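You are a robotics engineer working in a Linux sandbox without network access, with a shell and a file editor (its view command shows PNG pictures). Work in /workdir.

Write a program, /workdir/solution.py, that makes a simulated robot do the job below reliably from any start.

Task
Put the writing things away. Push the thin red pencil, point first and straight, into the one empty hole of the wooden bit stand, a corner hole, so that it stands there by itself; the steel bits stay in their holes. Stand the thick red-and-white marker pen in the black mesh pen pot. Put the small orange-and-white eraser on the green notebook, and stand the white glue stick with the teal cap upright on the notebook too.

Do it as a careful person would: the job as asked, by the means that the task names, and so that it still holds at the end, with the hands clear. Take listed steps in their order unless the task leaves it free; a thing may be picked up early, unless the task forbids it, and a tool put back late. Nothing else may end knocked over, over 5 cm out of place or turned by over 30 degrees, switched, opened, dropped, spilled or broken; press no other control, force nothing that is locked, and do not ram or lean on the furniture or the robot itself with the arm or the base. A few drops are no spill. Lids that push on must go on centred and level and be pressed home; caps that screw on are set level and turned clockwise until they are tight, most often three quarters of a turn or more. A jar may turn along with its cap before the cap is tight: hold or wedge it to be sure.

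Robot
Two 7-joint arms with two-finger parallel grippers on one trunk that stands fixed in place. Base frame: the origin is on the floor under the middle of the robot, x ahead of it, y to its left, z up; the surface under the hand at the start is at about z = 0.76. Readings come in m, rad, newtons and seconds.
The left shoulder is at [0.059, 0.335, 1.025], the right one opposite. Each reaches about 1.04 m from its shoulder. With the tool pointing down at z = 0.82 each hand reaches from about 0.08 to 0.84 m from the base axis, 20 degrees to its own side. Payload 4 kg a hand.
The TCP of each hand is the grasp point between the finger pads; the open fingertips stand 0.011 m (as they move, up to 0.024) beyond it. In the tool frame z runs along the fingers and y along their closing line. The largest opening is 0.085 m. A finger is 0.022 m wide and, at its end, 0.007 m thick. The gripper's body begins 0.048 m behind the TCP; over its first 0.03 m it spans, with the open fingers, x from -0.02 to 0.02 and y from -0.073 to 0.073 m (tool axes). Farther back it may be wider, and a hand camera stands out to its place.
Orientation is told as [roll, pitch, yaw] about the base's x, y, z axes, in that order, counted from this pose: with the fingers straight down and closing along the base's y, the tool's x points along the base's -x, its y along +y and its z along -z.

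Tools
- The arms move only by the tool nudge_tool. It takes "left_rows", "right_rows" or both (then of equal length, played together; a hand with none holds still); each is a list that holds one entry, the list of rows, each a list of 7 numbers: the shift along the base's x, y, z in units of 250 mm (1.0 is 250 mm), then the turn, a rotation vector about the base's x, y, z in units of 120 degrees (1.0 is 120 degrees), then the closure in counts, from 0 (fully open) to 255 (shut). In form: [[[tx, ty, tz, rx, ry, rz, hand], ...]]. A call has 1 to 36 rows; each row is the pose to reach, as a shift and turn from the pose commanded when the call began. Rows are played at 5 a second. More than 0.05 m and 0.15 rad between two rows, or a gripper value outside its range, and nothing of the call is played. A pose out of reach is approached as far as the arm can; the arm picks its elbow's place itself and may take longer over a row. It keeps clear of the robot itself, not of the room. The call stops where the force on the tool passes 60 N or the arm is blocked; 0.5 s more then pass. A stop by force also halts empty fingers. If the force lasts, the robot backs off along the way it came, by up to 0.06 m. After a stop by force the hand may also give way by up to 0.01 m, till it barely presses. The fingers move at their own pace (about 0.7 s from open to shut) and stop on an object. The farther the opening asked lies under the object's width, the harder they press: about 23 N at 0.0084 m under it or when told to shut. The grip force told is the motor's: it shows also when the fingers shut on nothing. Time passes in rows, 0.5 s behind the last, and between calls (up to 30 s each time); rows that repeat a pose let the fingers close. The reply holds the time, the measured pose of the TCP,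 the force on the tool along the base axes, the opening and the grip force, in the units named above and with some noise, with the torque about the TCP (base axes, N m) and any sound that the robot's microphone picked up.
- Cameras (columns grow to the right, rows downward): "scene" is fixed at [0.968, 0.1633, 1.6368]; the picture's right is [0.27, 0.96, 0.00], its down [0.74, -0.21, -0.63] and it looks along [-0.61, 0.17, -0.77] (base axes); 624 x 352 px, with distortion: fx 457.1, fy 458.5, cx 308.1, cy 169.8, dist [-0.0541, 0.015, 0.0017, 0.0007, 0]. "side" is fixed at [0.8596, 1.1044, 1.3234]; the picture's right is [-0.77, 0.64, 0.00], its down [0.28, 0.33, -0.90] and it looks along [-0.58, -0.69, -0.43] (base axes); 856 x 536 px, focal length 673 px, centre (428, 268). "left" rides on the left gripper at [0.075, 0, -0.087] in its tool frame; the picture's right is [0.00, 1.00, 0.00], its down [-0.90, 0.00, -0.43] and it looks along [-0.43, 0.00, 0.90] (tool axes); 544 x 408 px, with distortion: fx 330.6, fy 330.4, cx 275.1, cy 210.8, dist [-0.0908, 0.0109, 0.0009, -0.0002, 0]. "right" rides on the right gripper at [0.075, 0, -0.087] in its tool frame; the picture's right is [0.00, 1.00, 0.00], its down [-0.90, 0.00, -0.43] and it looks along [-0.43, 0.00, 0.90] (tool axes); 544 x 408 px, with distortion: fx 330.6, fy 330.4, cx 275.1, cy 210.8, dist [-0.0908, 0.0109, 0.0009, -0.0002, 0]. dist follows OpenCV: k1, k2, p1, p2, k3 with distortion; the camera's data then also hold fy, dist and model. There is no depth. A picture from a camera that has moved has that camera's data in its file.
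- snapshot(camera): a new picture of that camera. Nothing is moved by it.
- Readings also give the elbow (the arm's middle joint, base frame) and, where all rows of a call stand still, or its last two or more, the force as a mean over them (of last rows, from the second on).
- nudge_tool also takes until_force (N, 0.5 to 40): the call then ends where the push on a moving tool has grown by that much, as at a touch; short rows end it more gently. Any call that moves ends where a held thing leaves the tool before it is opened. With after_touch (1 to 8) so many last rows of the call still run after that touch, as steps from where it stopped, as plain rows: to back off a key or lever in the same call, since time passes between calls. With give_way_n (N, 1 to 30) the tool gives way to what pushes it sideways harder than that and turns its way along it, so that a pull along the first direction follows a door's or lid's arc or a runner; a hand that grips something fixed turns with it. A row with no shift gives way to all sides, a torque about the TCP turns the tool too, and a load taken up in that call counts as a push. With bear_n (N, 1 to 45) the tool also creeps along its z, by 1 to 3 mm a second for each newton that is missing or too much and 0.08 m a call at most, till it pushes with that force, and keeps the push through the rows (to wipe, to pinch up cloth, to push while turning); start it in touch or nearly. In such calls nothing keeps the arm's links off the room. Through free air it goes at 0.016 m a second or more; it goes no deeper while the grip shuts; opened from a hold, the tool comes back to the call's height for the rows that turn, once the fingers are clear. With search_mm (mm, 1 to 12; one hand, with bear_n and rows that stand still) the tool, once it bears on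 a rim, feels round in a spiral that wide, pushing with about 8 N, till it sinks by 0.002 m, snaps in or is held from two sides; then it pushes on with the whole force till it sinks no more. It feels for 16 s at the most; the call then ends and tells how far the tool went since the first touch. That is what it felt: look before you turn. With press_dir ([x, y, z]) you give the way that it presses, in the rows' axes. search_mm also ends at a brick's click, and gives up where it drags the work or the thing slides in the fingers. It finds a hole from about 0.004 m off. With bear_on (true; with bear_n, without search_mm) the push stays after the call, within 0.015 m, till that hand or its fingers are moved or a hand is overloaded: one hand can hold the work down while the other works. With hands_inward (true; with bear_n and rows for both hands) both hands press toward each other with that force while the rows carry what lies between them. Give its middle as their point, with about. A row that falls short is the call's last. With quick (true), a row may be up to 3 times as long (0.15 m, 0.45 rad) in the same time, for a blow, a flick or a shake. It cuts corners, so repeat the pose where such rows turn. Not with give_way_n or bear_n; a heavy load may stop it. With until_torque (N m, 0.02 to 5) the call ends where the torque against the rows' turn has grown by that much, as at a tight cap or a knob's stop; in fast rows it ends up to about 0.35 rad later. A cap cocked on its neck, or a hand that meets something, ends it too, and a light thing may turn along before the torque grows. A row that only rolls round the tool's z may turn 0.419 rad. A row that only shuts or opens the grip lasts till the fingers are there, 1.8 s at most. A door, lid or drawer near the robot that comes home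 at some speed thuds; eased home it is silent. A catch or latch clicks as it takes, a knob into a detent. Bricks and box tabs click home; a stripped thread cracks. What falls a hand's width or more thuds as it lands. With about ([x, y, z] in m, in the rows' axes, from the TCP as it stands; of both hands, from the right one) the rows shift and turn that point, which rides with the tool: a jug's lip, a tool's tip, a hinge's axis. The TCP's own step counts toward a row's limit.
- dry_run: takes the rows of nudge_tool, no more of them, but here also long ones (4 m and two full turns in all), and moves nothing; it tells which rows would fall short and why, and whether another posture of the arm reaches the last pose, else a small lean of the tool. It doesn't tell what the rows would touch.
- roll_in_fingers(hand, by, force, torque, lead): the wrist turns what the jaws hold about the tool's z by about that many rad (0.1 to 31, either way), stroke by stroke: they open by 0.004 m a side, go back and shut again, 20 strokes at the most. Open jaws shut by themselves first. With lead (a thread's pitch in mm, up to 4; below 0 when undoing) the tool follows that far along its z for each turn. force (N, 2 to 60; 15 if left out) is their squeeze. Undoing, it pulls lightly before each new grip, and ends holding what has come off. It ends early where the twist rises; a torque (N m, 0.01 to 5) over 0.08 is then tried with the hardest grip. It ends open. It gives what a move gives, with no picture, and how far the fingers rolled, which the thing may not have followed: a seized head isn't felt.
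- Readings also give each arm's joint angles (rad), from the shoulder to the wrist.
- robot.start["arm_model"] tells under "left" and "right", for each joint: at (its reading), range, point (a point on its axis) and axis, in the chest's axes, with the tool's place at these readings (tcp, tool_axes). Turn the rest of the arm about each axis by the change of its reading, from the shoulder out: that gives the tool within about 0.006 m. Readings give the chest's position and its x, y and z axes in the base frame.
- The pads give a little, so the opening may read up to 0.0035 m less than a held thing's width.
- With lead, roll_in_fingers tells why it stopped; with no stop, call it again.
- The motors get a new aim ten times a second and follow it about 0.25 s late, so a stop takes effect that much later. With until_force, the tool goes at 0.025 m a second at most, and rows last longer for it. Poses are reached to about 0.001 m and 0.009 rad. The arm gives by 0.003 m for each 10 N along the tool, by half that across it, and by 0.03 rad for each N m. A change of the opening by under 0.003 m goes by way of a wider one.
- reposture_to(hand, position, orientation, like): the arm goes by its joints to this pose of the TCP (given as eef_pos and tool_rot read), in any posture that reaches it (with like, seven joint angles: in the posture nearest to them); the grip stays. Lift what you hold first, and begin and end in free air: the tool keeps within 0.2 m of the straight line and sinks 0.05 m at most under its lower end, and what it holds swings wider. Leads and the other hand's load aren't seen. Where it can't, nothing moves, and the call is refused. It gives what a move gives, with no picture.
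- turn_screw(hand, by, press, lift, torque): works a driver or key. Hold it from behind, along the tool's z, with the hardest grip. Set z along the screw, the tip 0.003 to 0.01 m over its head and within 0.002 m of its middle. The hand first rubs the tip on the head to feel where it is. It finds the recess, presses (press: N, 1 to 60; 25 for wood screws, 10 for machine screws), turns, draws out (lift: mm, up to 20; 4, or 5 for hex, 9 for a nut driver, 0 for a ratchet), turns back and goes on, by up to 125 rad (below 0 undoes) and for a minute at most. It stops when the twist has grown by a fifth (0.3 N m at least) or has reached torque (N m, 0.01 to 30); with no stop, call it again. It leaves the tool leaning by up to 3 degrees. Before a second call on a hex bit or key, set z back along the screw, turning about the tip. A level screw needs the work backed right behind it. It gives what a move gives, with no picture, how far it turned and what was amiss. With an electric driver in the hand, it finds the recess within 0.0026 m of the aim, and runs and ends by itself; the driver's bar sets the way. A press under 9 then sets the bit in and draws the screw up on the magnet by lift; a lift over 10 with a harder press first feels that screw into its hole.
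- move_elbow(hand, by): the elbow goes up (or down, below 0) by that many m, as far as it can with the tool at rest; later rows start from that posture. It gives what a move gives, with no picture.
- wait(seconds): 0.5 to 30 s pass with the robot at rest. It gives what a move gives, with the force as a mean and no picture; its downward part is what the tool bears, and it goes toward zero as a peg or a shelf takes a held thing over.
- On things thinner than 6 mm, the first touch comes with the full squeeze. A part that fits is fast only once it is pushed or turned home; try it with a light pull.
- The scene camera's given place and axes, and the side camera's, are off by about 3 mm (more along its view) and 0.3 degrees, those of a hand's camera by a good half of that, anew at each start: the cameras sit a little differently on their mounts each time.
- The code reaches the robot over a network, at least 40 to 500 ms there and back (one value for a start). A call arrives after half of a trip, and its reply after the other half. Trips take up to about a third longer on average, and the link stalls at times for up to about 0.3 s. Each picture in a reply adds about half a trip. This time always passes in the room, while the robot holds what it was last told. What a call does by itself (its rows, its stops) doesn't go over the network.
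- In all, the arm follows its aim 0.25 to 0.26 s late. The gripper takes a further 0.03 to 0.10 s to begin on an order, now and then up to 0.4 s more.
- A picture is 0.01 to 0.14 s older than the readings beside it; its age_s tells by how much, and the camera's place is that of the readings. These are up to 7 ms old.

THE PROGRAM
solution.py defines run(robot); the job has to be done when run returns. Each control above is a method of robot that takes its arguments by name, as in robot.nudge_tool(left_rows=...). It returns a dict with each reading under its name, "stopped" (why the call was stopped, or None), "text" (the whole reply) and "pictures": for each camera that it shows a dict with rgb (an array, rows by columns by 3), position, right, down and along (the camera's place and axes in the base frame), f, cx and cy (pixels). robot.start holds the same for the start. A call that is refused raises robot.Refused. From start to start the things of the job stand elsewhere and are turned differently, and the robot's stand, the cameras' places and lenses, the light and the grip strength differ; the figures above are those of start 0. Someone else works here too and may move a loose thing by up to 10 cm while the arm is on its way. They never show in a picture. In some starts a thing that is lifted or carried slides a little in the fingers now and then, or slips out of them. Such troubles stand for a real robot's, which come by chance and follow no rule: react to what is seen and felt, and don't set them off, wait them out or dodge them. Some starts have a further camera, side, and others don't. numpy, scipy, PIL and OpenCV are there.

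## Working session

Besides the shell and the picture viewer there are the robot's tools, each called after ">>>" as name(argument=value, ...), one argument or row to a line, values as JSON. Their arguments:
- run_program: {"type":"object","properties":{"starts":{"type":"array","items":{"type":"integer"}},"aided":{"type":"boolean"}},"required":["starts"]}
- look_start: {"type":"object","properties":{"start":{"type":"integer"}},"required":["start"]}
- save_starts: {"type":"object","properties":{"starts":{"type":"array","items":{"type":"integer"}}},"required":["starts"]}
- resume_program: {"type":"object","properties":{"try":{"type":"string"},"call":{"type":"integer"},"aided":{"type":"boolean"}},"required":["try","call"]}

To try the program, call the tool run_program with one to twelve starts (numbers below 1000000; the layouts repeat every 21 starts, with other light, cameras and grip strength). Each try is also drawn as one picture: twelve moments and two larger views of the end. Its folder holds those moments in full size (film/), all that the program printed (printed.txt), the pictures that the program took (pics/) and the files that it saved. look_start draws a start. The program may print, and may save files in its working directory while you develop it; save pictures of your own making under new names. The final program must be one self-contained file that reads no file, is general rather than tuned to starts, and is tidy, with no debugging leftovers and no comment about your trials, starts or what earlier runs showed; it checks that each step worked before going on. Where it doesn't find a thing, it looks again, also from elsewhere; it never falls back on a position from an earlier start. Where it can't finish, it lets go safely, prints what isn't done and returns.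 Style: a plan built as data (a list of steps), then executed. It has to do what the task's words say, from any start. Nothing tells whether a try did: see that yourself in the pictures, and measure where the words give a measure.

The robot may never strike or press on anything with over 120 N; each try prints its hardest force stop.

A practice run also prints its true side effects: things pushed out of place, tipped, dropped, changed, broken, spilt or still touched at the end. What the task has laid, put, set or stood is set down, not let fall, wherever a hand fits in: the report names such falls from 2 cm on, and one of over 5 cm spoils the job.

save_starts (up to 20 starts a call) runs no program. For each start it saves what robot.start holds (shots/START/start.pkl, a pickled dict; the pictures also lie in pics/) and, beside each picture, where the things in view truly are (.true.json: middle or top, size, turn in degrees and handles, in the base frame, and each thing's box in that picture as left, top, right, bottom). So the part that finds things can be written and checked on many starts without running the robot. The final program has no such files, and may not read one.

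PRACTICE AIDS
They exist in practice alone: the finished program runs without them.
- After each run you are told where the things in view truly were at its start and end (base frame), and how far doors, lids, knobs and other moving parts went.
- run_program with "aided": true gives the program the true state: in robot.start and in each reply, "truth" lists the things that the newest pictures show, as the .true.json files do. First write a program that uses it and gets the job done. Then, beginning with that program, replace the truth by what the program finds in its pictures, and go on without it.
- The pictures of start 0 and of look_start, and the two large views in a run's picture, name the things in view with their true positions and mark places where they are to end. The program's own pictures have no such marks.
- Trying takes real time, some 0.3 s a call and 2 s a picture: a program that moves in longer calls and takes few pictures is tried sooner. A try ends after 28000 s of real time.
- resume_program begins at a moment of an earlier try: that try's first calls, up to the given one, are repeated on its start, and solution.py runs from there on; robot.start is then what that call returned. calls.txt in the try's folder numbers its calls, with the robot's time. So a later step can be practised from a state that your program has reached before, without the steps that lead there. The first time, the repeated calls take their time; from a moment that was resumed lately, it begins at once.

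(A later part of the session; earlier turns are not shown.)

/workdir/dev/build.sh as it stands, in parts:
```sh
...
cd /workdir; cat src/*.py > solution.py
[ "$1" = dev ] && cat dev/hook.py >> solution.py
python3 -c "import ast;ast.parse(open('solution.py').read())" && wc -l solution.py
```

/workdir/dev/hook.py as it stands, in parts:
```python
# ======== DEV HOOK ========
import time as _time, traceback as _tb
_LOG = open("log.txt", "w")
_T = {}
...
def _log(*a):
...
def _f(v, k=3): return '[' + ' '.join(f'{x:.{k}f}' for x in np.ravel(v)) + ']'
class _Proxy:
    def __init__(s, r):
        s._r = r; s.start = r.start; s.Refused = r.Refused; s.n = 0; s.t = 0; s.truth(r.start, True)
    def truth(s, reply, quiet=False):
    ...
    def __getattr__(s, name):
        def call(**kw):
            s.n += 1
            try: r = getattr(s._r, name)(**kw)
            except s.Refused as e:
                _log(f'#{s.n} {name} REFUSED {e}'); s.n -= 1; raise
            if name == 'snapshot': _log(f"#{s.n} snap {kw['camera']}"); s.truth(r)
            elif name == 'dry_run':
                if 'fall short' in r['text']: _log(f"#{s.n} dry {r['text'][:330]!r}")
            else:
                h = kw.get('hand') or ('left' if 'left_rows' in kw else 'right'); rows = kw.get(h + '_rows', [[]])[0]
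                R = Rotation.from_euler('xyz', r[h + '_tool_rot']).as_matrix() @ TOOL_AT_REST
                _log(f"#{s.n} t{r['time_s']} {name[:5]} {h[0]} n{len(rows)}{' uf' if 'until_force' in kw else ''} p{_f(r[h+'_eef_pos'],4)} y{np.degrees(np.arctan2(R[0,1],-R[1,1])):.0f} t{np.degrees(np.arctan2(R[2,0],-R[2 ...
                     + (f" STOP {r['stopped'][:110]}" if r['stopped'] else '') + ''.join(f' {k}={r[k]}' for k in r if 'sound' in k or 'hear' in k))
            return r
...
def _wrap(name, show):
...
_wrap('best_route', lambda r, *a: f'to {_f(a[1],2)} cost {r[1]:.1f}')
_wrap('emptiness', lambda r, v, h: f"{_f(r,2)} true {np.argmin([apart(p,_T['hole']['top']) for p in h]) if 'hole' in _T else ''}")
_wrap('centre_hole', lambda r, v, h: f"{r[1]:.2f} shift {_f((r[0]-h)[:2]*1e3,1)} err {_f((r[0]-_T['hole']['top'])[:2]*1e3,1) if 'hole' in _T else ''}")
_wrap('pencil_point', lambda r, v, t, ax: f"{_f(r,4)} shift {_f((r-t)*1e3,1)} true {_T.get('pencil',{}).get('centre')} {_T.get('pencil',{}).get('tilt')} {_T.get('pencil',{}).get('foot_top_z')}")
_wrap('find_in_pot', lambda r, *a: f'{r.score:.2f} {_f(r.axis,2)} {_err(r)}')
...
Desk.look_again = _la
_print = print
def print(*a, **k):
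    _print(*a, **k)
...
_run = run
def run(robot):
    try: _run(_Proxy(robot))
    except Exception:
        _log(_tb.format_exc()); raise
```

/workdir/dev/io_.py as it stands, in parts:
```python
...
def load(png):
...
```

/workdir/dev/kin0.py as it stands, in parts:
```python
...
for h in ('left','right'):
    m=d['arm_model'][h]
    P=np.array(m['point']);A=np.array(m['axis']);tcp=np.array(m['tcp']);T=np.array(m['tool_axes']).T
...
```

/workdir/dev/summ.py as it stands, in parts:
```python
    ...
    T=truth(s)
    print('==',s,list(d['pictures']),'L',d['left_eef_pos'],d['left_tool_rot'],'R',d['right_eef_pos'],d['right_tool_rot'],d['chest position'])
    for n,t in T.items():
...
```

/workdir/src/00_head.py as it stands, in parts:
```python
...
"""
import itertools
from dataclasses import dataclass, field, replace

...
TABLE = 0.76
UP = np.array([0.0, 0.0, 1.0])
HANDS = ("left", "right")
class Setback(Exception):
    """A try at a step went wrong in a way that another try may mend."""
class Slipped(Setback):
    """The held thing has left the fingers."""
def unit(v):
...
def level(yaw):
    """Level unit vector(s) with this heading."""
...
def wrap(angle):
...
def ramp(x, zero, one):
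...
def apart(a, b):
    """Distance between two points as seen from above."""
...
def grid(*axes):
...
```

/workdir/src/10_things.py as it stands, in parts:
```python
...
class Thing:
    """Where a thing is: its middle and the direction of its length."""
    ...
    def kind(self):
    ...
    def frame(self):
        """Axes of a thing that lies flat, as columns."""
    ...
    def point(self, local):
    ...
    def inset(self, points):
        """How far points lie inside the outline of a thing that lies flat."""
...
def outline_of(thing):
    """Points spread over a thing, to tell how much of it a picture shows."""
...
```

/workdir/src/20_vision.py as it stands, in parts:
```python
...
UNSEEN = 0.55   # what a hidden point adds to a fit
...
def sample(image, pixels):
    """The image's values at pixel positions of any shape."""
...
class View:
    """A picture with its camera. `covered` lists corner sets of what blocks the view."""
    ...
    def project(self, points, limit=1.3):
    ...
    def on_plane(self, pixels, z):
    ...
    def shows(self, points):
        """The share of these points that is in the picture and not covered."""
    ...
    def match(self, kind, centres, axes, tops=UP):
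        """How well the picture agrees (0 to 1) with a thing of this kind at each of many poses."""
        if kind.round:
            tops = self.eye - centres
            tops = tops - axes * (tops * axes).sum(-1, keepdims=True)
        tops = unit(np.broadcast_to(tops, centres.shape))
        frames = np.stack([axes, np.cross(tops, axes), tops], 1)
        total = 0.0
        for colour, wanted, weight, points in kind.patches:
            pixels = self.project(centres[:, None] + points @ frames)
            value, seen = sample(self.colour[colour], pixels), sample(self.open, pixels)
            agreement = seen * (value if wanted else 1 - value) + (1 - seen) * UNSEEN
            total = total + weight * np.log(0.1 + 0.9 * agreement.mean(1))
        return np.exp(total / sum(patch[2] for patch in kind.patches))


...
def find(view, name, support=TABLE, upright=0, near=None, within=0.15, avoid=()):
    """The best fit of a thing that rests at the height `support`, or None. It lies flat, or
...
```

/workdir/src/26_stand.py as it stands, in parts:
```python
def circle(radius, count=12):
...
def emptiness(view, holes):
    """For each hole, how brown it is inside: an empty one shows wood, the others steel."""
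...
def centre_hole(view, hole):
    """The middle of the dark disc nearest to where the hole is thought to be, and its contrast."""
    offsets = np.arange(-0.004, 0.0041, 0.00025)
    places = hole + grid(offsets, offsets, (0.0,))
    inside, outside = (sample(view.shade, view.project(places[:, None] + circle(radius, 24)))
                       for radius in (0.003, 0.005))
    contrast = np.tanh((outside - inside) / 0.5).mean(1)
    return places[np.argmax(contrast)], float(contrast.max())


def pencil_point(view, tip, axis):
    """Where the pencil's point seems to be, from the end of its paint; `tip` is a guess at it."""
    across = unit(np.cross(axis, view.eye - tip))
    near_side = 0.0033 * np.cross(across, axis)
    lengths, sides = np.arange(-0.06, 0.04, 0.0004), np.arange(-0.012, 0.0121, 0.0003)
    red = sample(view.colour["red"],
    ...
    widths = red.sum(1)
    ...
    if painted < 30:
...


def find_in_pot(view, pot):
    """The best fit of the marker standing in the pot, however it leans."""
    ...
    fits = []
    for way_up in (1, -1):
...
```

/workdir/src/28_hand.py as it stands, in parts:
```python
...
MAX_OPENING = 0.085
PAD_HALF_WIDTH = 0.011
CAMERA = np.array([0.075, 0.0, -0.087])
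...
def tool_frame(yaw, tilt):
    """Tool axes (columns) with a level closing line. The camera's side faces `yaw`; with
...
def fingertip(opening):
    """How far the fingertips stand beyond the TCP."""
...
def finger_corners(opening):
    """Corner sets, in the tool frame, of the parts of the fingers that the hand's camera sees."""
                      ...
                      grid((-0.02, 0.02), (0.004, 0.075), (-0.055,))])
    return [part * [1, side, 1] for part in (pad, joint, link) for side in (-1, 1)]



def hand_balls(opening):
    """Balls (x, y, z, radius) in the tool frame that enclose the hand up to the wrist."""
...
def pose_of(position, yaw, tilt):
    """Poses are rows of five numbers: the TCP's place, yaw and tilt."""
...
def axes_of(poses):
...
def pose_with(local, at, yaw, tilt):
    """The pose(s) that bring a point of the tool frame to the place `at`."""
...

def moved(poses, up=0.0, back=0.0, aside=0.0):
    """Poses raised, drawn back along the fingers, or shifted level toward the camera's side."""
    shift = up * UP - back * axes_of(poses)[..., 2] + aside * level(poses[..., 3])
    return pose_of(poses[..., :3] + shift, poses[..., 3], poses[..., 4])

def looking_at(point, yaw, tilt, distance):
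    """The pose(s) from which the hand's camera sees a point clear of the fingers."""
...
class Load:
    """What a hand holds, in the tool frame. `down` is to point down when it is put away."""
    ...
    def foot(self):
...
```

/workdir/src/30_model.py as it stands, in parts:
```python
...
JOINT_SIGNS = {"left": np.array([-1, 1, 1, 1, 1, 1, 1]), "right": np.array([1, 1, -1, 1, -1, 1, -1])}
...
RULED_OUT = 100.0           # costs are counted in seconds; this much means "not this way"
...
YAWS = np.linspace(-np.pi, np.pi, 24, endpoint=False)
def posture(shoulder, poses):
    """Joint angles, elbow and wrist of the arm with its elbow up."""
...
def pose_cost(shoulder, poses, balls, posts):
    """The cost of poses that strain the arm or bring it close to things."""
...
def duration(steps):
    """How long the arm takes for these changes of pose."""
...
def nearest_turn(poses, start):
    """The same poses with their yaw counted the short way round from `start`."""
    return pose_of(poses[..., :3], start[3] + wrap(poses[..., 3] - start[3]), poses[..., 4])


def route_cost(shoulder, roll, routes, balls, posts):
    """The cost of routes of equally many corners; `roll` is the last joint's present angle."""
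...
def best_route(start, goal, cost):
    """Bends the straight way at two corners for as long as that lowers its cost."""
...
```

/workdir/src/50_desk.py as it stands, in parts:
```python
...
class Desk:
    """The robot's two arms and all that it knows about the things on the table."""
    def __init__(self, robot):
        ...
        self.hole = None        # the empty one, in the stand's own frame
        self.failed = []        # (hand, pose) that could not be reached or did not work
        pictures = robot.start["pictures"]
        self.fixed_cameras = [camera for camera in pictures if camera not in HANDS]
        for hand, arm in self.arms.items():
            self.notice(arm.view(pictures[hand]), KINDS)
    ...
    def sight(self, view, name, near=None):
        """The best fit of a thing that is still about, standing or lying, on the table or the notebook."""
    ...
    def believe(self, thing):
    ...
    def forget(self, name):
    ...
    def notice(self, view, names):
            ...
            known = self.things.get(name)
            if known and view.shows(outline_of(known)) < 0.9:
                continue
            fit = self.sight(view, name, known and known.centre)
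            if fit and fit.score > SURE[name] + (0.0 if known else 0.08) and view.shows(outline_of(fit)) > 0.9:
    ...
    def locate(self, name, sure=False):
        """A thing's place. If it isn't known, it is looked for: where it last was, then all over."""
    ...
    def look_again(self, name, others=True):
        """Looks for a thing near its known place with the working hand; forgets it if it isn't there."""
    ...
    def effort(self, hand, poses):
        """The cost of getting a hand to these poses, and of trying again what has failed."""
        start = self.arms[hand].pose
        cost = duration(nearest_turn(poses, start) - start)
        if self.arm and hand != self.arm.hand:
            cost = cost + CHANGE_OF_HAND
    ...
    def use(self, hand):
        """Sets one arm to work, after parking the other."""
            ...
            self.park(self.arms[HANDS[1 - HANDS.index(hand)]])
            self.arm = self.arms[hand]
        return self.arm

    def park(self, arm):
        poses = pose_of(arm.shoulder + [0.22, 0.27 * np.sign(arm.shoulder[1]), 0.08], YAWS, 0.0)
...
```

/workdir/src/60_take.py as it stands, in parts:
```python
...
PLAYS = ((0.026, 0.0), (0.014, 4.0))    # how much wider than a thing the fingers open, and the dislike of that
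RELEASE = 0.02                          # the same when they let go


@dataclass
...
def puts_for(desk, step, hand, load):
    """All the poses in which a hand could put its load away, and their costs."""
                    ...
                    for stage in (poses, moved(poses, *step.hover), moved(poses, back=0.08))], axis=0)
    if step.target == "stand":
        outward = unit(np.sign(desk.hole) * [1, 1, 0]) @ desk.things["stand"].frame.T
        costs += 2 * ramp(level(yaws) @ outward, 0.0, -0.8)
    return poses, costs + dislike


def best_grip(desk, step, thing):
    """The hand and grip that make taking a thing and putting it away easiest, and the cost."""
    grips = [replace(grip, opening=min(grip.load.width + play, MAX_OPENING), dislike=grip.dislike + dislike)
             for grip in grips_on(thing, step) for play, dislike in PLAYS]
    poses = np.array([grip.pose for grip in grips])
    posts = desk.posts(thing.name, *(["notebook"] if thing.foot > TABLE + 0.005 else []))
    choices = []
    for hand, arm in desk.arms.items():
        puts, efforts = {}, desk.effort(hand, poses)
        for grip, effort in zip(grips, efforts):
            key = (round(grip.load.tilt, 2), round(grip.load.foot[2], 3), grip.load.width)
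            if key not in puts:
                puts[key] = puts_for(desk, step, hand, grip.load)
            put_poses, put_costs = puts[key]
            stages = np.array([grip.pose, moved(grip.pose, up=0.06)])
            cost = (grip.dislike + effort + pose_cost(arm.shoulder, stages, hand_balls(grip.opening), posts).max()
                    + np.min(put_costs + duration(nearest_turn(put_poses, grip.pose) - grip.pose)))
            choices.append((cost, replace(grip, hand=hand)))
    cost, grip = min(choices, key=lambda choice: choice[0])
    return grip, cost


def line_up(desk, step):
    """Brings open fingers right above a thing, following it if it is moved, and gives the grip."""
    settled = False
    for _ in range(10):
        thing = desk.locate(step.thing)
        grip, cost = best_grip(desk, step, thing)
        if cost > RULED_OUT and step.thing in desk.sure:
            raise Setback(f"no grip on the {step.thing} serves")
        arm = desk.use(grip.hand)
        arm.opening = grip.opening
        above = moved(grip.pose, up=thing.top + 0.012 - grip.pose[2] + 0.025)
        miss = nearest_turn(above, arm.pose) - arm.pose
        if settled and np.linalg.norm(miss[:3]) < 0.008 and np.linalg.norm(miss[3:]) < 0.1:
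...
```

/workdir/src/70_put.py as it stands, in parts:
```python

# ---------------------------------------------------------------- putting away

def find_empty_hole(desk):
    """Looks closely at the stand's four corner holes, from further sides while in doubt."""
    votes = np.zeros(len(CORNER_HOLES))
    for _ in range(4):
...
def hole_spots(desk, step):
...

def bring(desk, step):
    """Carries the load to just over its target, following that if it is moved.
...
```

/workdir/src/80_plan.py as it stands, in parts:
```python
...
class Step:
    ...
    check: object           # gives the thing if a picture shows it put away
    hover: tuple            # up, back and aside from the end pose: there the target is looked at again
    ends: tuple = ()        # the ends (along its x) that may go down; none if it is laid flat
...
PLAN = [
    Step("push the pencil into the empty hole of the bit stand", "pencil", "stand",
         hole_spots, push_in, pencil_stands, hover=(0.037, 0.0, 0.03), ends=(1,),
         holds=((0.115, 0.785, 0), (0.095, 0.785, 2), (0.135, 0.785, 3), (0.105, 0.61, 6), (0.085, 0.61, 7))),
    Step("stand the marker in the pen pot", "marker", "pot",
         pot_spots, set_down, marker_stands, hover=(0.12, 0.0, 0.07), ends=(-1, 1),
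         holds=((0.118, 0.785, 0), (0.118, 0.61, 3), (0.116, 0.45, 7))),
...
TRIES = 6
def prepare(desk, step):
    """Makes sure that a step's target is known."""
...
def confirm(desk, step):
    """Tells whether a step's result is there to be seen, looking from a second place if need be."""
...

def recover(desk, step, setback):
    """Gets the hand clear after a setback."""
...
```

```bash
cd /workdir; ls runs; for r in $(ls -d runs/01[2-9]*); do echo "== $r"; head -c 1800 $r/printed.txt; done; sed -n 1,200p runs/011_start0/log.txt | grep -n "" | sed -n 55,100p | cut -c1-200
```

```text
003_start0
004_start0
005_start0
006_start0
007_start0
007_start5
008_start0
011_start0
011_start10
011_start14
011_start2
012_start0
013_start0
014_start0
== runs/012_start0
held [0.406, 0.431, 0.856] -52.0 91 [0.77, 0.942]
0.0282 74.9
open [0.398, 0.432, 0.856] -23.0 91 [0.77, 0.942]
1s [0.398, 0.432, 0.856] -23.0 91 [0.77, 0.942]
3s [0.398, 0.432, 0.856] -23.0 91 [0.77, 0.942]
back 0 [0.334, 0.481, 0.783] -36.0 86 [0.777, 0.79]
back 1 [0.31, 0.466, 0.764] -40.0 0 [0.76, 0.768]
back 2 [0.31, 0.466, 0.764] -40.0 0 [0.76, 0.768]
back 3 [0.31, 0.466, 0.764] -40.0 0 [0.76, 0.768]
== runs/013_start0
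held [0.406, 0.431, 0.856] -52.0 91 [0.77, 0.942]
    [0.4108, 0.4537, 0.8969] [-1.3, 0.4, 3.3] 0.0072 []
push [0.406, 0.431, 0.856] -54.0 91 [0.77, 0.942]
    [0.4112, 0.453, 0.8969] [-0.6, 0.2, 7.1] 0.0072 []
push [0.406, 0.431, 0.856] -57.0 91 [0.77, 0.942]
    [0.4114, 0.4531, 0.8968] [-0.1, -0.1, 9.1] 0.0072 []
push [0.406, 0.431, 0.856] -60.0 91 [0.77, 0.942]
    [0.4116, 0.4529, 0.8966] [-0.8, -0.5, 14.4] 0.0072 []
push [0.406, 0.431, 0.856] -62.0 91 [0.77, 0.942]
    [0.411, 0.4526, 0.897] [0.8, -0.4, 1.2] 0.0072 []
eased [0.406, 0.431, 0.856] -52.0 91 [0.77, 0.942]
    [0.4109, 0.4527, 0.8969] [0.9, -0.4, -0.1] 0.0278 []
open [0.399, 0.432, 0.856] -25.0 91 [0.77, 0.942]
1s [0.399, 0.432, 0.856] -25.0 91 [0.77, 0.942]
== runs/014_start0
standing [0.408, 0.429, 0.856] -15.0 90 [0.77, 0.942]
    [0.4283, 0.4339, 0.8785] [-0.1, 0.2, 0.8] 0.0219 []
side [0.408, 0.429, 0.856] -15.0 90 [0.77, 0.942]
    [0.4281, 0.436, 0.8788] [-0.4, -0.3, -0.6] 0.0219 []
side [0.408, 0.429, 0.856] -15.0 90 [0.77, 0.942]
    [0.4284, 0.4388, 0.8791] [-0.9, -0.4, 0.3] 0.0219 []
side [0.405, 0.443, 0.855] -80.0 84 [0.769, 0.94]
    [0.4285, 0.4427, 0.8792] [-0.4, 0.3, -0.4] 0.0219 []
side [0.403, 0.447, 0.854] -77.0 79 [0.769, 0.939]
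    [0.4279, 0.4446, 0.879] [-0.1, -0.5, -0.1] 0.0219 []
side [0.399, 0.454, 0.851] -73.0 73 [0.769, 0.934]
    [0.4282, 0.4276, 0.8787] [-0.4, -0.1, 0.6] 0.0219 []
back [0.399, 0.454, 0.851] -73.0 73 [0.769, 0.934]
1s [0.399, 0.454, 0.851] -73.0 73 [0.769, 0.934]
55:      TRUTH pencil [0.413 0.397 0.892] -> [0.416 0.375 0.891] yaw -162.0->-161.0 tilt 90 z [0.805, 0.977]
56:    see stand 0.78 [0.425 0.378] err [5 -2 0] 0.9
57:    best_route to [0.42 0.38 0.93 -1.31 -0.79] cost 0.2 cpu 0.3
58:#29 t53.2 nudge l n4 p[0.4252 0.3774 0.9334] y-75 t-45 w0.0075 q[0.0 1.8 0.6 1.3 0.6]
59:#30 snap left
60:      TRUTH pencil [0.416 0.375 0.891] -> [0.419 0.399 0.892] yaw -161.0->-179.0 tilt 90 z [0.805, 0.978]
61:    see stand 0.70 [0.422 0.408] err [2 28 0] -3.2
62:    best_route to [0.43 0.41 0.93 -1.31 -0.79] cost 0.2 cpu 0.3
63:#32 t55.1 nudge l n4 p[0.4258 0.4042 0.9341] y-75 t-45 w0.0075 q[0.1 1.8 0.6 1.3 0.7]
64:#33 snap left
65:      TRUTH pencil [0.419 0.399 0.892] -> [0.419 0.426 0.892] yaw -179.0->-168.0 tilt 90 z [0.806, 0.978]
66:    LOST stand 0.64 shows 0.50 err [27 45 0] -46.7
67:#34 snap scene
68:#35 snap side
69:    see stand 0.97 [0.424 0.379] err [4 -1 0] 0.0
70:    best_route to [0.41 0.43 0.91 -1.31 0.20] cost 1.7 cpu 0.3
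71:#37 t59.0 nudge l n11 p[0.4085 0.4330 0.9082] y-75 t12 w0.0075 q[-0.1 2.0 -0.2 0.9 1.9]
72:#38 snap left
73:      TRUTH pencil [0.419 0.426 0.892] -> [0.414 0.411 0.867] yaw -168.0->-77.0 tilt 33 z [0.816, 0.917]
74:    see stand 0.79 [0.421 0.354] err [1 -26 0] -0.9
75:    see stand 0.44 [0.423 0.379] err [3 -1 0] 1.4
76:    best_route to [0.37 0.41 0.91 -0.52 0.20] cost 1.3 cpu 0.3
77:    best_route to [0.37 0.41 0.91 -6.81 0.20] cost 233.5 cpu 0.3
78:#40 t62.2 nudge l n9 p[0.3754 0.4071 0.9104] y-30 t11 w0.0075 q[-0.0 2.2 -0.3 0.7 1.1]
79:#41 snap left
80:      TRUTH pencil [0.414 0.411 0.867] -> [0.395 0.395 0.869] yaw -77.0->-32.0 tilt 34 z [0.818, 0.919]
81:    see stand 0.80 [0.421 0.408] err [1 28 0] -0.0
82:    see stand 0.56 [0.423 0.382] err [3 2 0] -0.3
83:    emptiness [0.53 0.27 0.19 0.18] true 0 cpu 0.0
84:    best_route to [0.42 0.48 0.93 1.31 -0.79] cost 3.4 cpu 0.3
85:    best_route to [0.42 0.48 0.93 -4.97 -0.79] cost 164.8 cpu 0.3
86:#43 t67.4 nudge l n19 p[0.4242 0.4817 0.9322] y75 t-45 w0.0075 q[0.3 1.4 -0.5 1.7 -0.3]
87:#44 snap left
88:      TRUTH pencil [0.395 0.395 0.869] -> [0.419 0.460 0.890] yaw -32.0->-24.0 tilt 90 z [0.804, 0.976]
89:    see stand 0.90 [0.421 0.382] err [1 2 0] 0.0
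90:    see stand 0.44 [0.421 0.383] err [1 3 0] 0.0
91:    centre_hole 0.67 shift [-2.7 0.3] err [-2.1 3.5] cpu 0.0
92:    pencil_point [0.4183 0.4597 0.8054] shift [0.5 -0.1 -0.7] true [0.419, 0.46, 0.89] 90 [0.804, 0.976] cpu 0.0
93:#45 t69.0 nudge l n4 p[0.4089 0.4531 0.9139] y75 t-45 w0.0075 q[0.3 1.5 -0.5 1.6 -0.3]
94:#46 t71.9 nudge l n14 uf p[0.4107 0.4527 0.8975] y75 t-45 w0.0075 q[0.3 1.5 -0.6 1.6 -0.3] STOP stopped in row 12 (left hand): the force on the tool changed by as much as was asked; the commanded p
95:#47 snap left
96:      TRUTH pencil [0.419 0.460 0.890] -> [0.406 0.430 0.856] yaw -24.0->-47.0 tilt 91 z [0.77, 0.942]
97:    pencil_point [0.4049 0.4303 0.7720] shift [0.0 0.0 1.3] true [0.406, 0.43, 0.856] 91 [0.77, 0.942] cpu 0.0
98:#48 t73.9 nudge l n7 uf p[0.4111 0.4536 0.8977] y75 t-45 w0.0075 q[0.3 1.5 -0.6 1.6 -0.3] STOP stopped in row 6 (left hand): the force on the tool changed by as much as was asked; the commanded pos
99:    see pencil 1.00 [0.406 0.432] up err [-0 2 1]
100:#49 t74.9 nudge l n1 p[0.4110 0.4536 0.8976] y75 t-45 w0.0273 q[0.3 1.5 -0.6 1.6 -0.3]
```

```bash
cd /workdir; cp -r src dev/src_v1
python3 - <<'EOF'
import re
def sub(path, old, new, count=1):
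    s=open(path).read(); assert old in s, (path, old[:60]); open(path,'w').write(s.replace(old,new,count))

sub('src/00_head.py','from dataclasses import dataclass, field, replace','from dataclasses import dataclass, replace')

# --- vision: end-on view of a round thing
sub('src/20_vision.py','''        if kind.round:
            tops = self.eye - centres
            tops = tops - axes * (tops * axes).sum(-1, keepdims=True)
''','''        end_on = 0.0
        if kind.round:
            tops = self.eye - centres
            tops = tops - axes * (tops * axes).sum(-1, keepdims=True)
            end_on = ramp(np.linalg.norm(tops, axis=-1), 0.06, 0.025)
''')
sub('src/20_vision.py','''            agreement = seen * (value if wanted else 1 - value) + (1 - seen) * UNSEEN
            total = total + weight * np.log(0.1 + 0.9 * agreement.mean(1))
''','''            agreement = (seen * (value if wanted else 1 - value) + (1 - seen) * UNSEEN).mean(1)
            if colour != kind.key:
                agreement += end_on * (UNSEEN - agreement)
            total = total + weight * np.log(0.1 + 0.9 * agreement)
''')

# --- stand / pencil vision
s=open('src/26_stand.py').read()
a=s.index('def pencil_point'); b=s.index('def find_in_pot')
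s=s[:a]+'''def paint_ends(view, centre, axis):
    """Where the rear and the front end of the pencil's paint seem to be, measured from where the
    pencil is thought to be: two distances along it and two beside it."""
    across = unit(np.cross(axis, view.eye - centre))
    surface = centre + 0.0036 * np.cross(across, axis)
    lengths, sides = np.arange(-0.11, 0.12, 0.0002), np.arange(-0.012, 0.0121, 0.0003)
    red = sample(view.colour["red"], view.project(surface + lengths[:, None, None] * axis + sides[:, None] * across))
    widths = red.sum(1)
    painted = np.flatnonzero(np.convolve(widths > 12, np.ones(21), "same") > 10)
    if len(painted) < 400:
        raise Setback("the pencil can't be made out between the fingers")
    redness = view.rgb[..., 0].astype(np.float32) - view.rgb[..., 1]
    ends = []
    for index, outward in ((painted[0], -1), (painted[-1], 1)):
        side = np.average(sides, weights=red[index - outward * np.arange(10, 90)].sum(0))
        along = lengths[index] + outward * np.arange(-0.005, 0.0051, 0.0001)
        strip = surface + along[:, None, None] * axis + (side + np.linspace(-0.0015, 0.0015, 7))[:, None] * across
        profile = sample(redness, view.project(strip)).mean(1)
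        fall = profile[:-10] - profile[10:]
        ends.append((np.average(along[5:-5], weights=np.maximum(fall - 0.4 * fall.max(), 1e-9)), side))
    return np.array(ends).T


'''+s[b:]
s=s.replace("offsets = np.arange(-0.004, 0.0041, 0.00025)","offsets = np.arange(-0.0075, 0.0076, 0.0003)")
open('src/26_stand.py','w').write(s)

sub('src/28_hand.py','''def moved(poses, up=0.0, back=0.0, aside=0.0):
    """Poses raised, drawn back along the fingers, or shifted level toward the camera's side."""
    shift = up * UP - back * axes_of(poses)[..., 2] + aside * level(poses[..., 3])
''','''def moved(poses, up=0.0, back=0.0, aside=0.0, across=0.0):
    """Poses raised, drawn back along the fingers, or shifted level toward the camera's side
    or along the closing line."""
    shift = up * UP + axes_of(poses) @ [0.0, across, -back] + aside * level(poses[..., 3])
''')
sub('src/28_hand.py','for side in (-1, 1)]\n\n\n\ndef hand_balls','for side in (-1, 1)]\n\n\ndef hand_balls')

sub('src/30_model.py','''def route_cost(''','''def wound(shoulder, poses, start, roll=None):
    """The same poses with their yaw counted the way round that the last joint, now at `roll`,
    can go from `start`."""
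    before, after = posture(shoulder, start)[0], posture(shoulder, poses)[0]
    roll = before[6] if roll is None else roll + wrap(before[6] - roll)
    nearest = roll + wrap(after[..., 6] - roll)
    turn = after[..., 0] - before[0] + roll - np.where(np.abs(nearest) < 3.25, nearest, after[..., 6])
    return nearest_turn(poses, pose_of(poses[..., :3], start[3] + turn, 0.0))


def route_cost(''')
sub('src/30_model.py','''    return pose_of(poses[..., :3], start[3] + wrap(poses[..., 3] - start[3]), poses[..., 4])''',
'''    return pose_of(poses[..., :3], start[..., 3] + wrap(poses[..., 3] - start[..., 3]), poses[..., 4])''')
EOF
cat > src/40_arm.py <<'EOF'


# ---------------------------------------------------------------- moving

ROW_TIME = 0.2
ROW_UNITS = np.repeat([0.25, np.radians(120)], 3)
TOOL_AT_REST = np.diag([-1.0, 1.0, -1.0])   # the tool's axes at roll, pitch and yaw 0
SHUT = 0.0
TOUCH = 3.0                                 # newtons


def spread_along(corners, shares):
    """Poses at these shares of the time that a route takes."""
    times = np.append(0, np.cumsum(duration(np.diff(corners, axis=0)) + 1e-6))
    return np.column_stack([np.interp(shares * times[-1], times, values) for values in corners.T])


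class Arm:
    """One arm with its hand and camera."""

    def __init__(self, robot, hand):
        self.robot, self.hand, self.reading = robot, hand, robot.start
        chest = np.array(robot.start["chest position"])
        base = np.array(robot.start["arm_model"][hand]["point"][0])
        self.shoulder = chest + [base[0], base[1], 0.0] @ np.array(robot.start["chest axes"])
        self.opening = MAX_OPENING
        self.load = None

    def read(self, name):
        return np.array(self.reading[f"{self.hand}_{name}"], float)

    @property
    def position(self):
        return self.read("eef_pos")

    @property
    def axes(self):
        return Rotation.from_euler("xyz", self.read("tool_rot")).as_matrix() @ TOOL_AT_REST

    @property
    def pose(self):
        axes = self.axes
        return pose_of(self.position, np.arctan2(axes[0, 1], -axes[1, 1]), np.arctan2(axes[2, 0], -axes[2, 2]))

    @property
    def roll(self):
        return JOINT_SIGNS[self.hand][6] * self.read("joint angles")[6]

    def in_room(self, local):
        return self.position + np.asarray(local) @ self.axes.T

    def in_tool(self, point):
        return (point - self.position) @ self.axes

    def is_at(self, pose, distance, angle):
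        miss = nearest_turn(pose, self.pose) - self.pose
        return np.linalg.norm(miss[:3]) < distance and np.linalg.norm(miss[3:]) < angle

    def balls(self):
        if self.load is None:
            return hand_balls(self.opening)
        return np.vstack([hand_balls(self.load.width), self.load.balls()])

    def view(self, picture=None):
        """What the hand's camera sees past the fingers and their load."""
        picture = picture or self.robot.snapshot(camera=self.hand)["pictures"][self.hand]
        covered = finger_corners(float(self.read("width"))) + ([self.load.corners()] if self.load else [])
        return View(picture, [self.in_room(corners) for corners in covered])

    def changes(self, poses):
        """The shifts and turns that lead through these poses; the turns may grow past half a circle."""
        turns = Rotation.from_matrix(axes_of(poses) @ self.axes.T).as_rotvec()
        for before, turn in zip(turns, turns[1:]):
            if np.linalg.norm(turn - before) > np.pi:
                turn -= 2 * np.pi * unit(turn)
        return np.hstack([poses[:, :3] - self.position, turns])

    def rows(self, changes):
        closure = min(round((MAX_OPENING - self.opening) * 3000), 255)
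        return {f"{self.hand}_rows": [[[*row, closure] for row in (changes / ROW_UNITS).tolist()]]}

    def call(self, control, **arguments):
        """Makes a move, checks that the load is still there and tells whether the move was stopped."""
        try:
            self.reading = control(**arguments)
        except self.robot.Refused as refusal:
            raise Setback(f"a move was refused: {refusal}") from None
        if self.load and self.read("width") < 0.55 * self.load.width:
            name, self.load = self.load.name, None
            raise Slipped(f"the {name} slipped out of the fingers")
        return bool(self.reading["stopped"])

    def nudge(self, changes, **options):
        return self.call(self.robot.nudge_tool, **self.rows(changes), **options)

    def corners(self, poses):
        corners = np.array([self.pose, *poses])
        corners[:, 3] = np.unwrap(corners[:, 3])
        return corners

    def follow(self, *poses):
        """Goes through these poses in straight lines, starting and ending gently."""
        corners = self.corners(poses)
        count = int(np.ceil(duration(np.diff(corners, axis=0)).sum() / ROW_TIME - 1.4))
        pace = np.array([0.5] + [1.0] * max(count, 0) + [0.65, 0.3, 0.08])
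        way = spread_along(corners, np.cumsum(pace) / pace.sum())
        turned = np.linalg.norm(np.diff(way[:, 3:], axis=0), axis=1).sum()
        for part in np.array_split(way, max(len(way) // 36, int(turned / 2.8)) + 1):
            if self.nudge(self.changes(part)):
                raise Setback(f"the {self.hand} arm was stopped on its way")
        if not self.is_at(corners[-1], 0.008, 0.05):
            raise Setback(f"the {self.hand} arm fell short of its goal")

    def lower(self, pose, step):
        """Goes down to a pose in small steps, first lining up with it, and tells whether it met something."""
        drop = self.position[2] - pose[2]
        count = int(np.clip(np.ceil(drop / step), 1, 35))
        way = np.array([moved(pose, up=drop * share) for share in np.linspace(1, 0, count + 1)])
        return self.nudge(self.changes(way), until_force=TOUCH)

    def turn_about(self, point, turn):
        """Turns the hand by a small rotation vector about a point."""
        self.nudge(np.outer([0.3, 0.7, 1.0, 1.0], [0, 0, 0, *turn]), about=(point - self.position).tolist())

    def set_fingers(self, opening):
        self.opening = opening
        self.nudge(np.zeros((1, 6)))

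    def reaches(self, *poses):
        """Asks the robot whether the arm can go through these poses from where it is."""
        way = spread_along(self.corners(poses), np.linspace(0, 1, 37)[1:])
        try:
            return "fall short" not in self.robot.dry_run(**self.rows(self.changes(way)))["text"]
        except self.robot.Refused:
            return False

    def travel(self, goal, posts, then=()):
        """Goes round the posts to a pose from which the poses `then` can be reached.
        Tells whether there was such a way."""
        start, balls, roll = self.pose, self.balls(), self.roll
        route, cost = best_route(start, wound(self.shoulder, goal, start, roll),
                                 lambda routes: route_cost(self.shoulder, roll, routes, balls, posts))
        way = spread_along(route, np.linspace(0, 1, 61)[1:])
        if cost > RULED_OUT or not self.reaches(*way, *then):
            return False
        self.follow(*way)
        return True

    def unwind(self):
        """Rises as far as it can, then goes by the joints into an easy posture in front of the shoulder."""
        easy = pose_of([self.shoulder[0] + 0.4, self.shoulder[1], TABLE + 0.42], 0.0, 0.0)
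        raised = moved(self.pose, up=max(easy[2] - self.position[2], 0.0))
        inward = pose_of((raised[:3] + easy[:3]) / 2, *raised[3:])
        with suppress(Setback):
            self.follow(moved(self.pose, up=0.6 * (raised[2] - self.position[2])), inward)
        if self.position[2] > easy[2] - 0.08:
            self.call(self.robot.reposture_to, hand=self.hand, position=easy[:3].tolist(),
                      orientation=Rotation.from_matrix(axes_of(easy) @ TOOL_AT_REST).as_euler("xyz").tolist(),
                      like=(JOINT_SIGNS[self.hand] * posture(self.shoulder, easy)[0]).tolist())
EOF
sed -i 's/^import itertools$/import itertools\nfrom contextlib import suppress/' src/00_head.py
python3 - <<'EOF'
def sub(path, old, new, count=1):
    s=open(path).read(); assert old in s, (path, old[:60]); open(path,'w').write(s.replace(old,new,count))
p='src/50_desk.py'
sub(p,'''        self.failed = []        # (hand, pose) that could not be reached or did not work
''','''        self.failed = []        # (hand, pose) that could not be reached or did not work
        self.taken_from = None  # the pose in which the load was picked up
        self.watch = None       # follows the pencil while it is held
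''')
sub(p,'''            if known and view.shows(outline_of(known)) < 0.9:
                continue
''','''            if known and view.shows(outline_of(known)) < 0.9 or name == "stand" and self.hole is not None:
                continue
''')
sub(p,'''        start = self.arms[hand].pose
        cost = duration(nearest_turn(poses, start) - start)
''','''        arm = self.arms[hand]
        cost = duration(wound(arm.shoulder, poses, arm.pose, arm.roll) - arm.pose)
''')
s=open(p).read()
s=s[:s.index('    def park(self, arm):')]+'''    def pose_costs(self, arm, poses):
        return pose_cost(arm.shoulder, poses, arm.balls(), self.posts())

    def park(self, arm):
        places = arm.shoulder + grid((0.22, 0.3), (0.27 * np.sign(arm.shoulder[1]),), (0.08, 0.14))
        poses = pose_of(places[:, None], YAWS, 0.0).reshape(-1, 5)
        self.go(arm, poses, self.pose_costs(arm, poses) + 10 * (poses[:, 0] + poses[:, 2] - poses[0, 0] - poses[0, 2]))

    def go(self, arm, poses, costs=0.0, then=lambda choice: ()):
        """Takes an arm to the cheapest of these poses that it can reach; `then` gives the poses
        that it must be able to go on to from there."""
        poses = np.atleast_2d(poses)
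        for attempt in range(5):
            if attempt == 3:
                arm.unwind()
            choice = np.argmin(costs + self.effort(arm.hand, poses))
            if arm.travel(poses[choice], self.posts(), then(choice)):
                return
            self.failed.append((arm.hand, poses[choice]))
        raise Setback(f"the {arm.hand} arm finds no way there")

    def look_at(self, point, distance, tilts=(0.0, 0.2, 0.45, 0.7, 0.9)):
        """Brings a hand's camera to the most convenient of these views of a point."""
        poses = looking_at(point, *grid(YAWS, tilts).T, distance)
        hands = [self.arm.hand] if self.arm and self.arm.load else HANDS
        costs = {hand: self.pose_costs(self.arms[hand], poses) + 2 * poses[:, 4] for hand in hands}
        hand = min(hands, key=lambda hand: np.min(costs[hand] + self.effort(hand, poses)))
        self.go(self.use(hand), poses, costs[hand])
'''
open(p,'w').write(s)

p='src/60_take.py'
s=open(p).read()
s=s[:s.index('    if step.target == "stand":')]+'''    if step.target == "stand":
        outward = unit(np.sign(desk.hole) * [1, 1, 0]) @ desk.things["stand"].frame.T
        costs += 5 * ramp(level(yaws) @ outward, -0.2, -0.7)
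    return poses, costs + dislike


def best_grip(desk, step, thing):
    """The hand and grip that make taking a thing and putting it away easiest, and their cost."""
    grips = [replace(grip, opening=min(grip.load.width + play, MAX_OPENING), dislike=grip.dislike + dislike)
             for grip in grips_on(thing, step) for play, dislike in PLAYS]
    poses = np.array([grip.pose for grip in grips])
    posts = desk.posts(thing.name, *(["notebook"] if thing.foot > TABLE + 0.005 else []))
    choices = []
    for hand, arm in desk.arms.items():
        puts = {}
        for grip, effort in zip(grips, desk.effort(hand, poses)):
            key = (round(grip.load.tilt, 2), round(grip.load.foot[2], 3), grip.load.width)
            if key not in puts:
                put_poses, put_costs = puts_for(desk, step, hand, grip.load)
                best = np.argsort(put_costs)[:80]
                puts[key] = put_poses[best], put_costs[best]
            put_poses, put_costs = puts[key]
            stages = np.array([grip.pose, moved(grip.pose, up=0.06)])
            cost = (grip.dislike + pose_cost(arm.shoulder, stages, hand_balls(grip.opening), posts).max()
                    + np.min(put_costs + duration(wound(arm.shoulder, put_poses, grip.pose) - grip.pose)))
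            choices.append((cost + min(effort, RULED_OUT / 2), replace(grip, hand=hand), cost))
    return min(choices, key=lambda choice: choice[0])[1:]


def line_up(desk, step):
    """Brings open fingers right above a thing, following it if it is moved, and gives the grip."""
    settled = False
    for _ in range(10):
        thing = desk.locate(step.thing)
        grip, cost = best_grip(desk, step, thing)
        if cost > RULED_OUT and step.thing in desk.sure:
            raise Setback(f"no grip on the {step.thing} serves")
        arm = desk.use(grip.hand)
        arm.opening = grip.opening
        above = moved(grip.pose, up=thing.top + 0.037 - grip.pose[2])
        if settled and arm.is_at(above, 0.008, 0.1):
            return grip
        try:
            if settled:
                desk.go(arm, above, then=lambda choice: [grip.pose])
            else:
                tilts = np.array([-0.2, 0.0, 0.2, 0.45, 0.7, 0.9])
                poses = looking_at(thing.centre, grip.pose[3], tilts, 0.25 + thing.height / 2)
                desk.go(arm, poses, desk.pose_costs(arm, poses) + 2 * np.abs(tilts - grip.pose[4]),
                        then=lambda choice: [above, grip.pose] if cost < RULED_OUT else [])
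        except Setback:
            desk.failed.append((arm.hand, grip.pose))
            raise
        seen = desk.look_again(step.thing, others=not settled)
        settled = bool(seen) and apart(thing.centre, desk.things[step.thing].centre) < (0.015 if settled else 0.05)
    raise Setback(f"the {step.thing} doesn't stay where it was seen")


class PencilWatch:
    """Follows how the pencil slides and swings between the pads, by comparing the ends of its
    paint with a picture taken while it still lay level on the table."""

    def __init__(self, arm):
        self.arm, self.first = arm, arm.load
        self.along, self.beside = self.measure(arm.view())

    def measure(self, view):
        return paint_ends(view, self.arm.in_room(self.first.centre), self.arm.axes @ self.first.axis)

    def update(self, view):
        centre, axis = self.first.centre, self.first.axis
        along, beside = self.measure(view)
        across = unit(np.cross(axis, CAMERA - centre))
        toward = np.cross(across, axis)
        pinch = ([-PAD_HALF_WIDTH, 0.0, fingertip(self.first.width)] - centre) @ axis
        levers = (along - (CAMERA - centre) @ axis) * (along - pinch) / ((CAMERA - centre) @ toward)
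        swing = np.diff(along - self.along)[0] / np.diff(levers)[0]
        if min(self.along[0], along[0]) < pinch - REAR_IN_SIGHT or abs(swing) > 0.2:
            swing = 0.0
        sway = np.diff(beside - self.beside)[0] / np.diff(along)[0]
        reach = along[1] - levers[1] * swing - pinch
        front = centre + (pinch + reach) * axis + reach * swing * toward + beside[1] * across
        axis = unit(axis + swing * toward + sway * across)
        self.arm.load = replace(self.first, centre=front - PAINT[1] * axis, axis=axis, down=axis)


def take(desk, step):
    """Picks a thing up and lifts it a little."""
    grip = line_up(desk, step)
    arm, thing = desk.arm, desk.things[step.thing]
    desk.failed.append((arm.hand, grip.pose))
    if thing.upright:
        if arm.lower(grip.pose, step=0.005):
            raise Setback(f"the fingers met the {step.thing} too early")
    else:
        growth = (fingertip(grip.load.width) - fingertip(grip.opening)) * np.cos(grip.pose[4])
        touched = arm.lower(moved(grip.pose, up=-growth - 0.005), step=0.004)
        if arm.position[2] > grip.pose[2] + 0.004:
            raise Setback(f"the fingers met something beside the {step.thing}")
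        if touched:
            arm.follow(moved(arm.pose, up=growth + 0.0008))
    arm.set_fingers(SHUT)
    width = float(arm.read("width"))
    desk.forget(step.thing)
    if not 0.45 * min(thing.kind.size) < width < grip.load.width + 0.005:
        arm.set_fingers(grip.opening)
        raise Setback(f"the fingers missed the {step.thing}")
    desk.failed.pop()
    to_tool = arm.axes.T @ tool_frame(arm.pose[3], grip.pose[4])
    arm.load = Load(thing.name, arm.in_tool(thing.centre) * [1, 0, 1],
                    to_tool @ grip.load.axis, to_tool @ grip.load.down, width)
    desk.taken_from = arm.pose
    if thing.name == "pencil":
        desk.watch = None
        desk.watch = PencilWatch(arm)
    arm.follow(moved(arm.pose, up=0.04))
'''
s=s.replace('''RELEASE = 0.02                          # the same when they let go
''','''RELEASE = 0.02                          # the same when they let go
REAR_IN_SIGHT = 0.041                   # how far behind the pinch the camera sees a held pencil
''')
open(p,'w').write(s)

p='src/70_put.py'
s=open(p).read()
s=s[:s.index('def bring(')]+'''def see_target(desk, step):
    return desk.look_again(step.target, others=False)


def see_hole(desk, step):
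    """Places the stand anew by its empty hole, or forgets it if that isn't about where it should be."""
    view, stand = desk.arm.view(), desk.things["stand"]
    hole, contrast = centre_hole(view, stand.point(desk.hole))
    if contrast < 0.35 or emptiness(view, hole[None])[0] < 0.3:
        desk.forget("stand")
        return None
    desk.believe(replace(stand, centre=stand.centre + hole - stand.point(desk.hole)))
    return view


def bring(desk, step, see):
    """Carries the load to just over its target, following that if it is moved.
    Gives the pose in which to put it and the last picture."""
    arm, view = desk.arm, None
    for _ in range(6):
        prepare(desk, step)
        poses, costs = puts_for(desk, step, arm.hand, arm.load)
        if costs.min() > RULED_OUT:
            raise Setback(f"the {arm.hand} hand can't get at the {step.target}")
        hovers = moved(poses, *step.hover)
        choice = np.argmin(costs + desk.effort(arm.hand, hovers))
        if view and arm.is_at(hovers[choice], 0.02, 0.15):
            return poses[choice], view
        desk.go(arm, hovers, costs, then=lambda choice: [moved(poses[choice], up=step.hover[0]), poses[choice]])
        view = see(desk, step)
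    raise Setback(f"the {step.target} doesn't stay where it was seen")


def let_go(desk):
    """Opens the fingers and draws them back; the thing is taken to be where they left it."""
    arm = desk.arm
    load, arm.load = arm.load, None
    desk.believe(Thing(load.name, arm.in_room(load.centre), arm.axes @ load.axis))
    arm.set_fingers(min(load.width + RELEASE, MAX_OPENING))
    arm.follow(moved(arm.pose, back=0.05), moved(arm.pose, back=0.08, up=0.03))


def put_back(desk):
    """Sets the load down again where it was taken."""
    name = desk.arm.load.name
    desk.go(desk.arm, moved(desk.taken_from, up=0.04))
    desk.arm.lower(moved(desk.taken_from, up=-0.005), step=0.003)
    let_go(desk)
    desk.sure.discard(name)


def set_down(desk, step):
    """Lowers the load onto its target until it touches, and lets go there."""
    pose, _ = bring(desk, step, see_target)
    arm = desk.arm
    clear = step.hover[0] if step.target == "pot" else 0.025
    arm.follow(moved(pose, up=step.hover[0]), moved(pose, up=clear))
    if not arm.lower(moved(pose, up=-0.025), step=0.004):
        raise Setback(f"the {step.thing} met nothing where the {step.target} should be")
    if arm.position[2] > pose[2] + 0.035:
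        desk.forget(step.target)
        raise Setback(f"the {step.thing} met something on its way down")
    let_go(desk)


def straighten(desk):
    """Turns the seated pencil about its point until it is plumb."""
    arm = desk.arm
    for _ in range(5):
        lean = np.cross(arm.axes @ arm.load.down, -UP)
        if np.linalg.norm(lean) < PLUMB:
            return
        arm.turn_about(arm.in_room(arm.load.foot), lean)
        desk.watch.update(arm.view())


def push_in(desk, step):
    """Lines the pencil's point up with the hole by sight and pushes it home. If it lands beside
    the hole, the picture of that tells exactly how far."""
    pose, view = bring(desk, step, see_hole)
    arm = desk.arm
    desk.watch.update(view)
    aim = hole = desk.things["stand"].point(desk.hole)
    for _ in range(5):
        pose = pose_with(arm.load.foot, aim, pose[3], arm.load.tilt)
        arm.follow(moved(pose, up=arm.position[2] - pose[2]))
        touched = arm.lower(moved(pose, up=-HOLE_DEPTH - 0.007), step=0.002)
        view = arm.view()
        desk.watch.update(view)
        tip = arm.in_room(arm.load.foot)
        if not touched or tip[2] > hole[2] + 0.007:
            break
        if tip[2] < hole[2] - HOLE_DEPTH / 2:
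            straighten(desk)
            let_go(desk)
            return
        aim = hole + (tip - view.on_plane(view.project(tip), hole[2])[0]) * [1, 1, 0]
        arm.follow(moved(arm.pose, up=0.008))
    desk.forget("stand")
    raise Setback("the pencil doesn't find the hole")


def pencil_stands(desk, view):
    hole = hole_spots(desk, None)[0, :3]
    fit = find(view, "pencil", hole[2], -1, hole, 0.06)
    return fit if fit and fit.score > 0.66 and apart(fit.centre, hole) < 0.015 else None


def marker_stands(desk, view):
    pot = desk.things["pot"]
    fit = find_in_pot(view, pot)
    return replace(fit, centre=np.append(pot.centre[:2], fit.centre[2]), axis=UP) if fit.score > 0.5 else None


def on_notebook(name, upright):
    def check(desk, view):
        fit = desk.sight(view, name, desk.things[name].centre)
        good = fit and fit.score > 0.7 and fit.upright == upright and desk.things["notebook"].inset(fit.centre) > 0.02
        return fit if good else None
    return check
'''
s=s.replace('''# ---------------------------------------------------------------- putting away
''','''# ---------------------------------------------------------------- putting away

PLUMB = np.radians(0.3)     # the hole is wide: the pencil stands only if it is let go straight

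''')
open(p,'w').write(s)

p='src/80_plan.py'
sub(p,"hover=(0.037, 0.0, 0.03)","hover=(0.037, 0.0, 0.05, 0.018)")
sub(p,"holds=((0.115, 0.785, 0), (0.095, 0.785, 2), (0.135, 0.785, 3), (0.105, 0.61, 6), (0.085, 0.61, 7))","holds=((0.12, 0.785, 0), (0.138, 0.785, 3), (0.12, 0.61, 6), (0.09, 0.785, 25), (0.09, 0.61, 30))")
sub(p,"hover=(0.12, 0.0, 0.07)","hover=(0.12, 0.0, 0.1)")
sub(p,"# up, back and aside from the end pose","# up, back, aside and across from the end pose")
s=open(p).read()
s=s[:s.index('def recover(')]+'''def recover(desk, step, setback, give_up):
    """Gets the hand clear after a setback; to give up, it also sets its load down."""
    arm = desk.arm
    if isinstance(setback, Slipped):
        desk.last_seen[step.thing] = np.append(arm.position[:2], TABLE)
    try:
        if arm and arm.position[2] < TABLE + 0.25:
            arm.follow(moved(arm.pose, up=0.06))
        if arm and arm.load and give_up:
            put_back(desk)
    except Setback as second:
        print(f"  and {second}")


def carry_out(desk, step):
    for attempt in range(TRIES):
        try:
            if not (desk.arm and desk.arm.load):
                prepare(desk, step)
                desk.locate("pot", sure=True)
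                take(desk, step)
            step.put(desk, step)
            if confirm(desk, step):
                return True
            print(f"  the {step.thing} isn't where it belongs")
        except Setback as setback:
            print(f"  {setback}")
            recover(desk, step, setback, give_up=attempt % 2 == 1)
    return False


def run(robot):
    desk = Desk(robot)
    for step in PLAN:
        desk.failed.clear()
        if not carry_out(desk, step):
            print(f"NOT DONE: {step.words}")
    with suppress(Setback):
        desk.park(desk.arm)
'''
open(p,'w').write(s)

p='dev/hook.py'
sub(p,"_wrap('pencil_point'","#")
sub(p,"import time as _time, traceback as _tb","import time as _time, traceback as _tb, pickle as _pk\n_LIMIT = 260\nclass _Abort(Exception): pass")
sub(p,"""            if name == 'snapshot': _log(f"#{s.n} snap {kw['camera']}"); s.truth(r)""",
"""            if name == 'snapshot':
                _log(f"#{s.n} snap {kw['camera']}"); s.truth(r)
                p = dict(r['pictures'][kw['camera']]); p['rgb'] = cv2.imencode('.png', np.asarray(p['rgb'], np.uint8))[1]
                _pk.dump(dict(picture=p, camera=kw['camera'], truth=dict(_T), reading=s.last.get(kw['camera']), load=s.desk and s.desk.arm and s.desk.arm.load and vars(s.desk.arm.load)), open(f'v{s.n:03d}.pkl', 'wb'))""")
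sub(p,"s.n = 0; s.t = 0;","s.n = 0; s.t = 0; s.last = {}; s.desk = None;")
sub(p,"""                R = Rotation.from_euler""","""                s.last[h] = {k: v for k, v in r.items() if k.startswith(h)}
                if r['time_s'] > _LIMIT: raise _Abort()
                R = Rotation.from_euler""")
sub(p,"""w{r[h+'_width']} q""","""w{r[h+'_width']} f{_f(r[h+'_force'],1)} q""")
sub(p,"""    try: _run(_Proxy(robot))
""","""    try: _run(_Proxy(robot))
    except _Abort: print('ABORT')
""")
sub(p,"_print = print\n","""_init = Desk.__init__
def _i(s, robot):
    robot.desk = s; s.arm = None; _init(s, robot)
Desk.__init__ = _i
_wrap('paint_ends', lambda r, *a: f'{_f(r*1e3,2)}')
_upd = PencilWatch.update
def _u(s, view):
    _upd(s, view); a = s.arm; d = -(a.axes @ a.load.down); t = _T.get('pencil'); h = _T.get('hole')
    _log(f"    WATCH lean {_f(np.degrees(d[:2]),2)} tip {_f(a.in_room(a.load.foot),4)} centre {_f(a.in_room(a.load.centre),4)} true {t and (t['centre'], t['yaw'], t.get('foot_top_z'))} hole {h and h['top']}")
PencilWatch.update = _u
_print = print
""")
sub(p,"""_wrap('emptiness', lambda r, v, h: f"{_f(r,2)} true""","""_wrap('emptiness', lambda r, v, h: f"{_f(r,2)} true""")
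EOF
dev/build.sh dev; timeout 550 python3 dev/offline.py grip $(seq 0 20)
```

```text
1569 solution.py
     0 0.6s unsure  | l t45 7 | r t45 9 | l t0 4 | l t0 4
     1 0.7s unsure eraser,notebook | l t45 7 | l t35 8 | l t49 8 | l t0 4
     2 1.5s unsure stand,pot | l t45 4 | l t45 5 | l t17 7 | l t20 5
     3 1.4s unsure glue,eraser,stand | l t45 6 | l t45 6 | r t49 10 | r t40 6
     4 1.1s unsure eraser,notebook | l t45 3 | l t45 5 | l t49 8 | r t40 8
     5 1.3s unsure glue,eraser,notebook,stand | l t45 7 | l t45 4 | l t17 5 | l t0 4
     6 1.6s unsure stand,pot | l t45 9 | l t45 4 | l t17 5 | l t0 3
     7 1.3s unsure marker,glue,stand | l t45 4 | l t45 4 | l t49 6 | r t54 8
     8 1.0s unsure notebook | l t45 3 | l t45 5 | l t34 8 | l t40 5
     9 1.6s unsure notebook,stand,pot | l t45 4 | l t45 5 | l t17 8 | l t20 5
    10 0.9s unsure eraser | l t45 4 | l t45 5 | l t17 8 | r t20 5
    11 0.8s unsure notebook | l t45 5 | l t45 7 | l t0 4 | l t0 3
    12 1.0s unsure eraser,notebook | l t45 8 | l t45 5 | l t0 5 | l t0 4
    13 1.6s unsure eraser,notebook,pot | l t45 4 | l t45 6 | l t49 8 | l t20 4
    14 0.9s unsure eraser | l t45 7 | r t26 14 | l t34 6 | l t40 5
    15 0.9s unsure eraser | l t45 8 | r t26 14 | l t34 6 | l t40 5
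    16 0.9s unsure notebook | l t45 3 | l t45 5 | l t34 7 | l t40 6
    17 0.9s unsure glue,eraser | l t45 7 | r t45 9 | l t0 4 | l t20 5
    18 1.3s unsure glue,pot | l t45 4 | r t45 6 | l t0 5 | r t20 5
    19 0.9s unsure notebook | l t45 4 | l t45 13 | l t34 7 | r t40 7
    20 0.8s unsure  | l t45 4 | l t45 6 | r t34 6 | r t20 5
```

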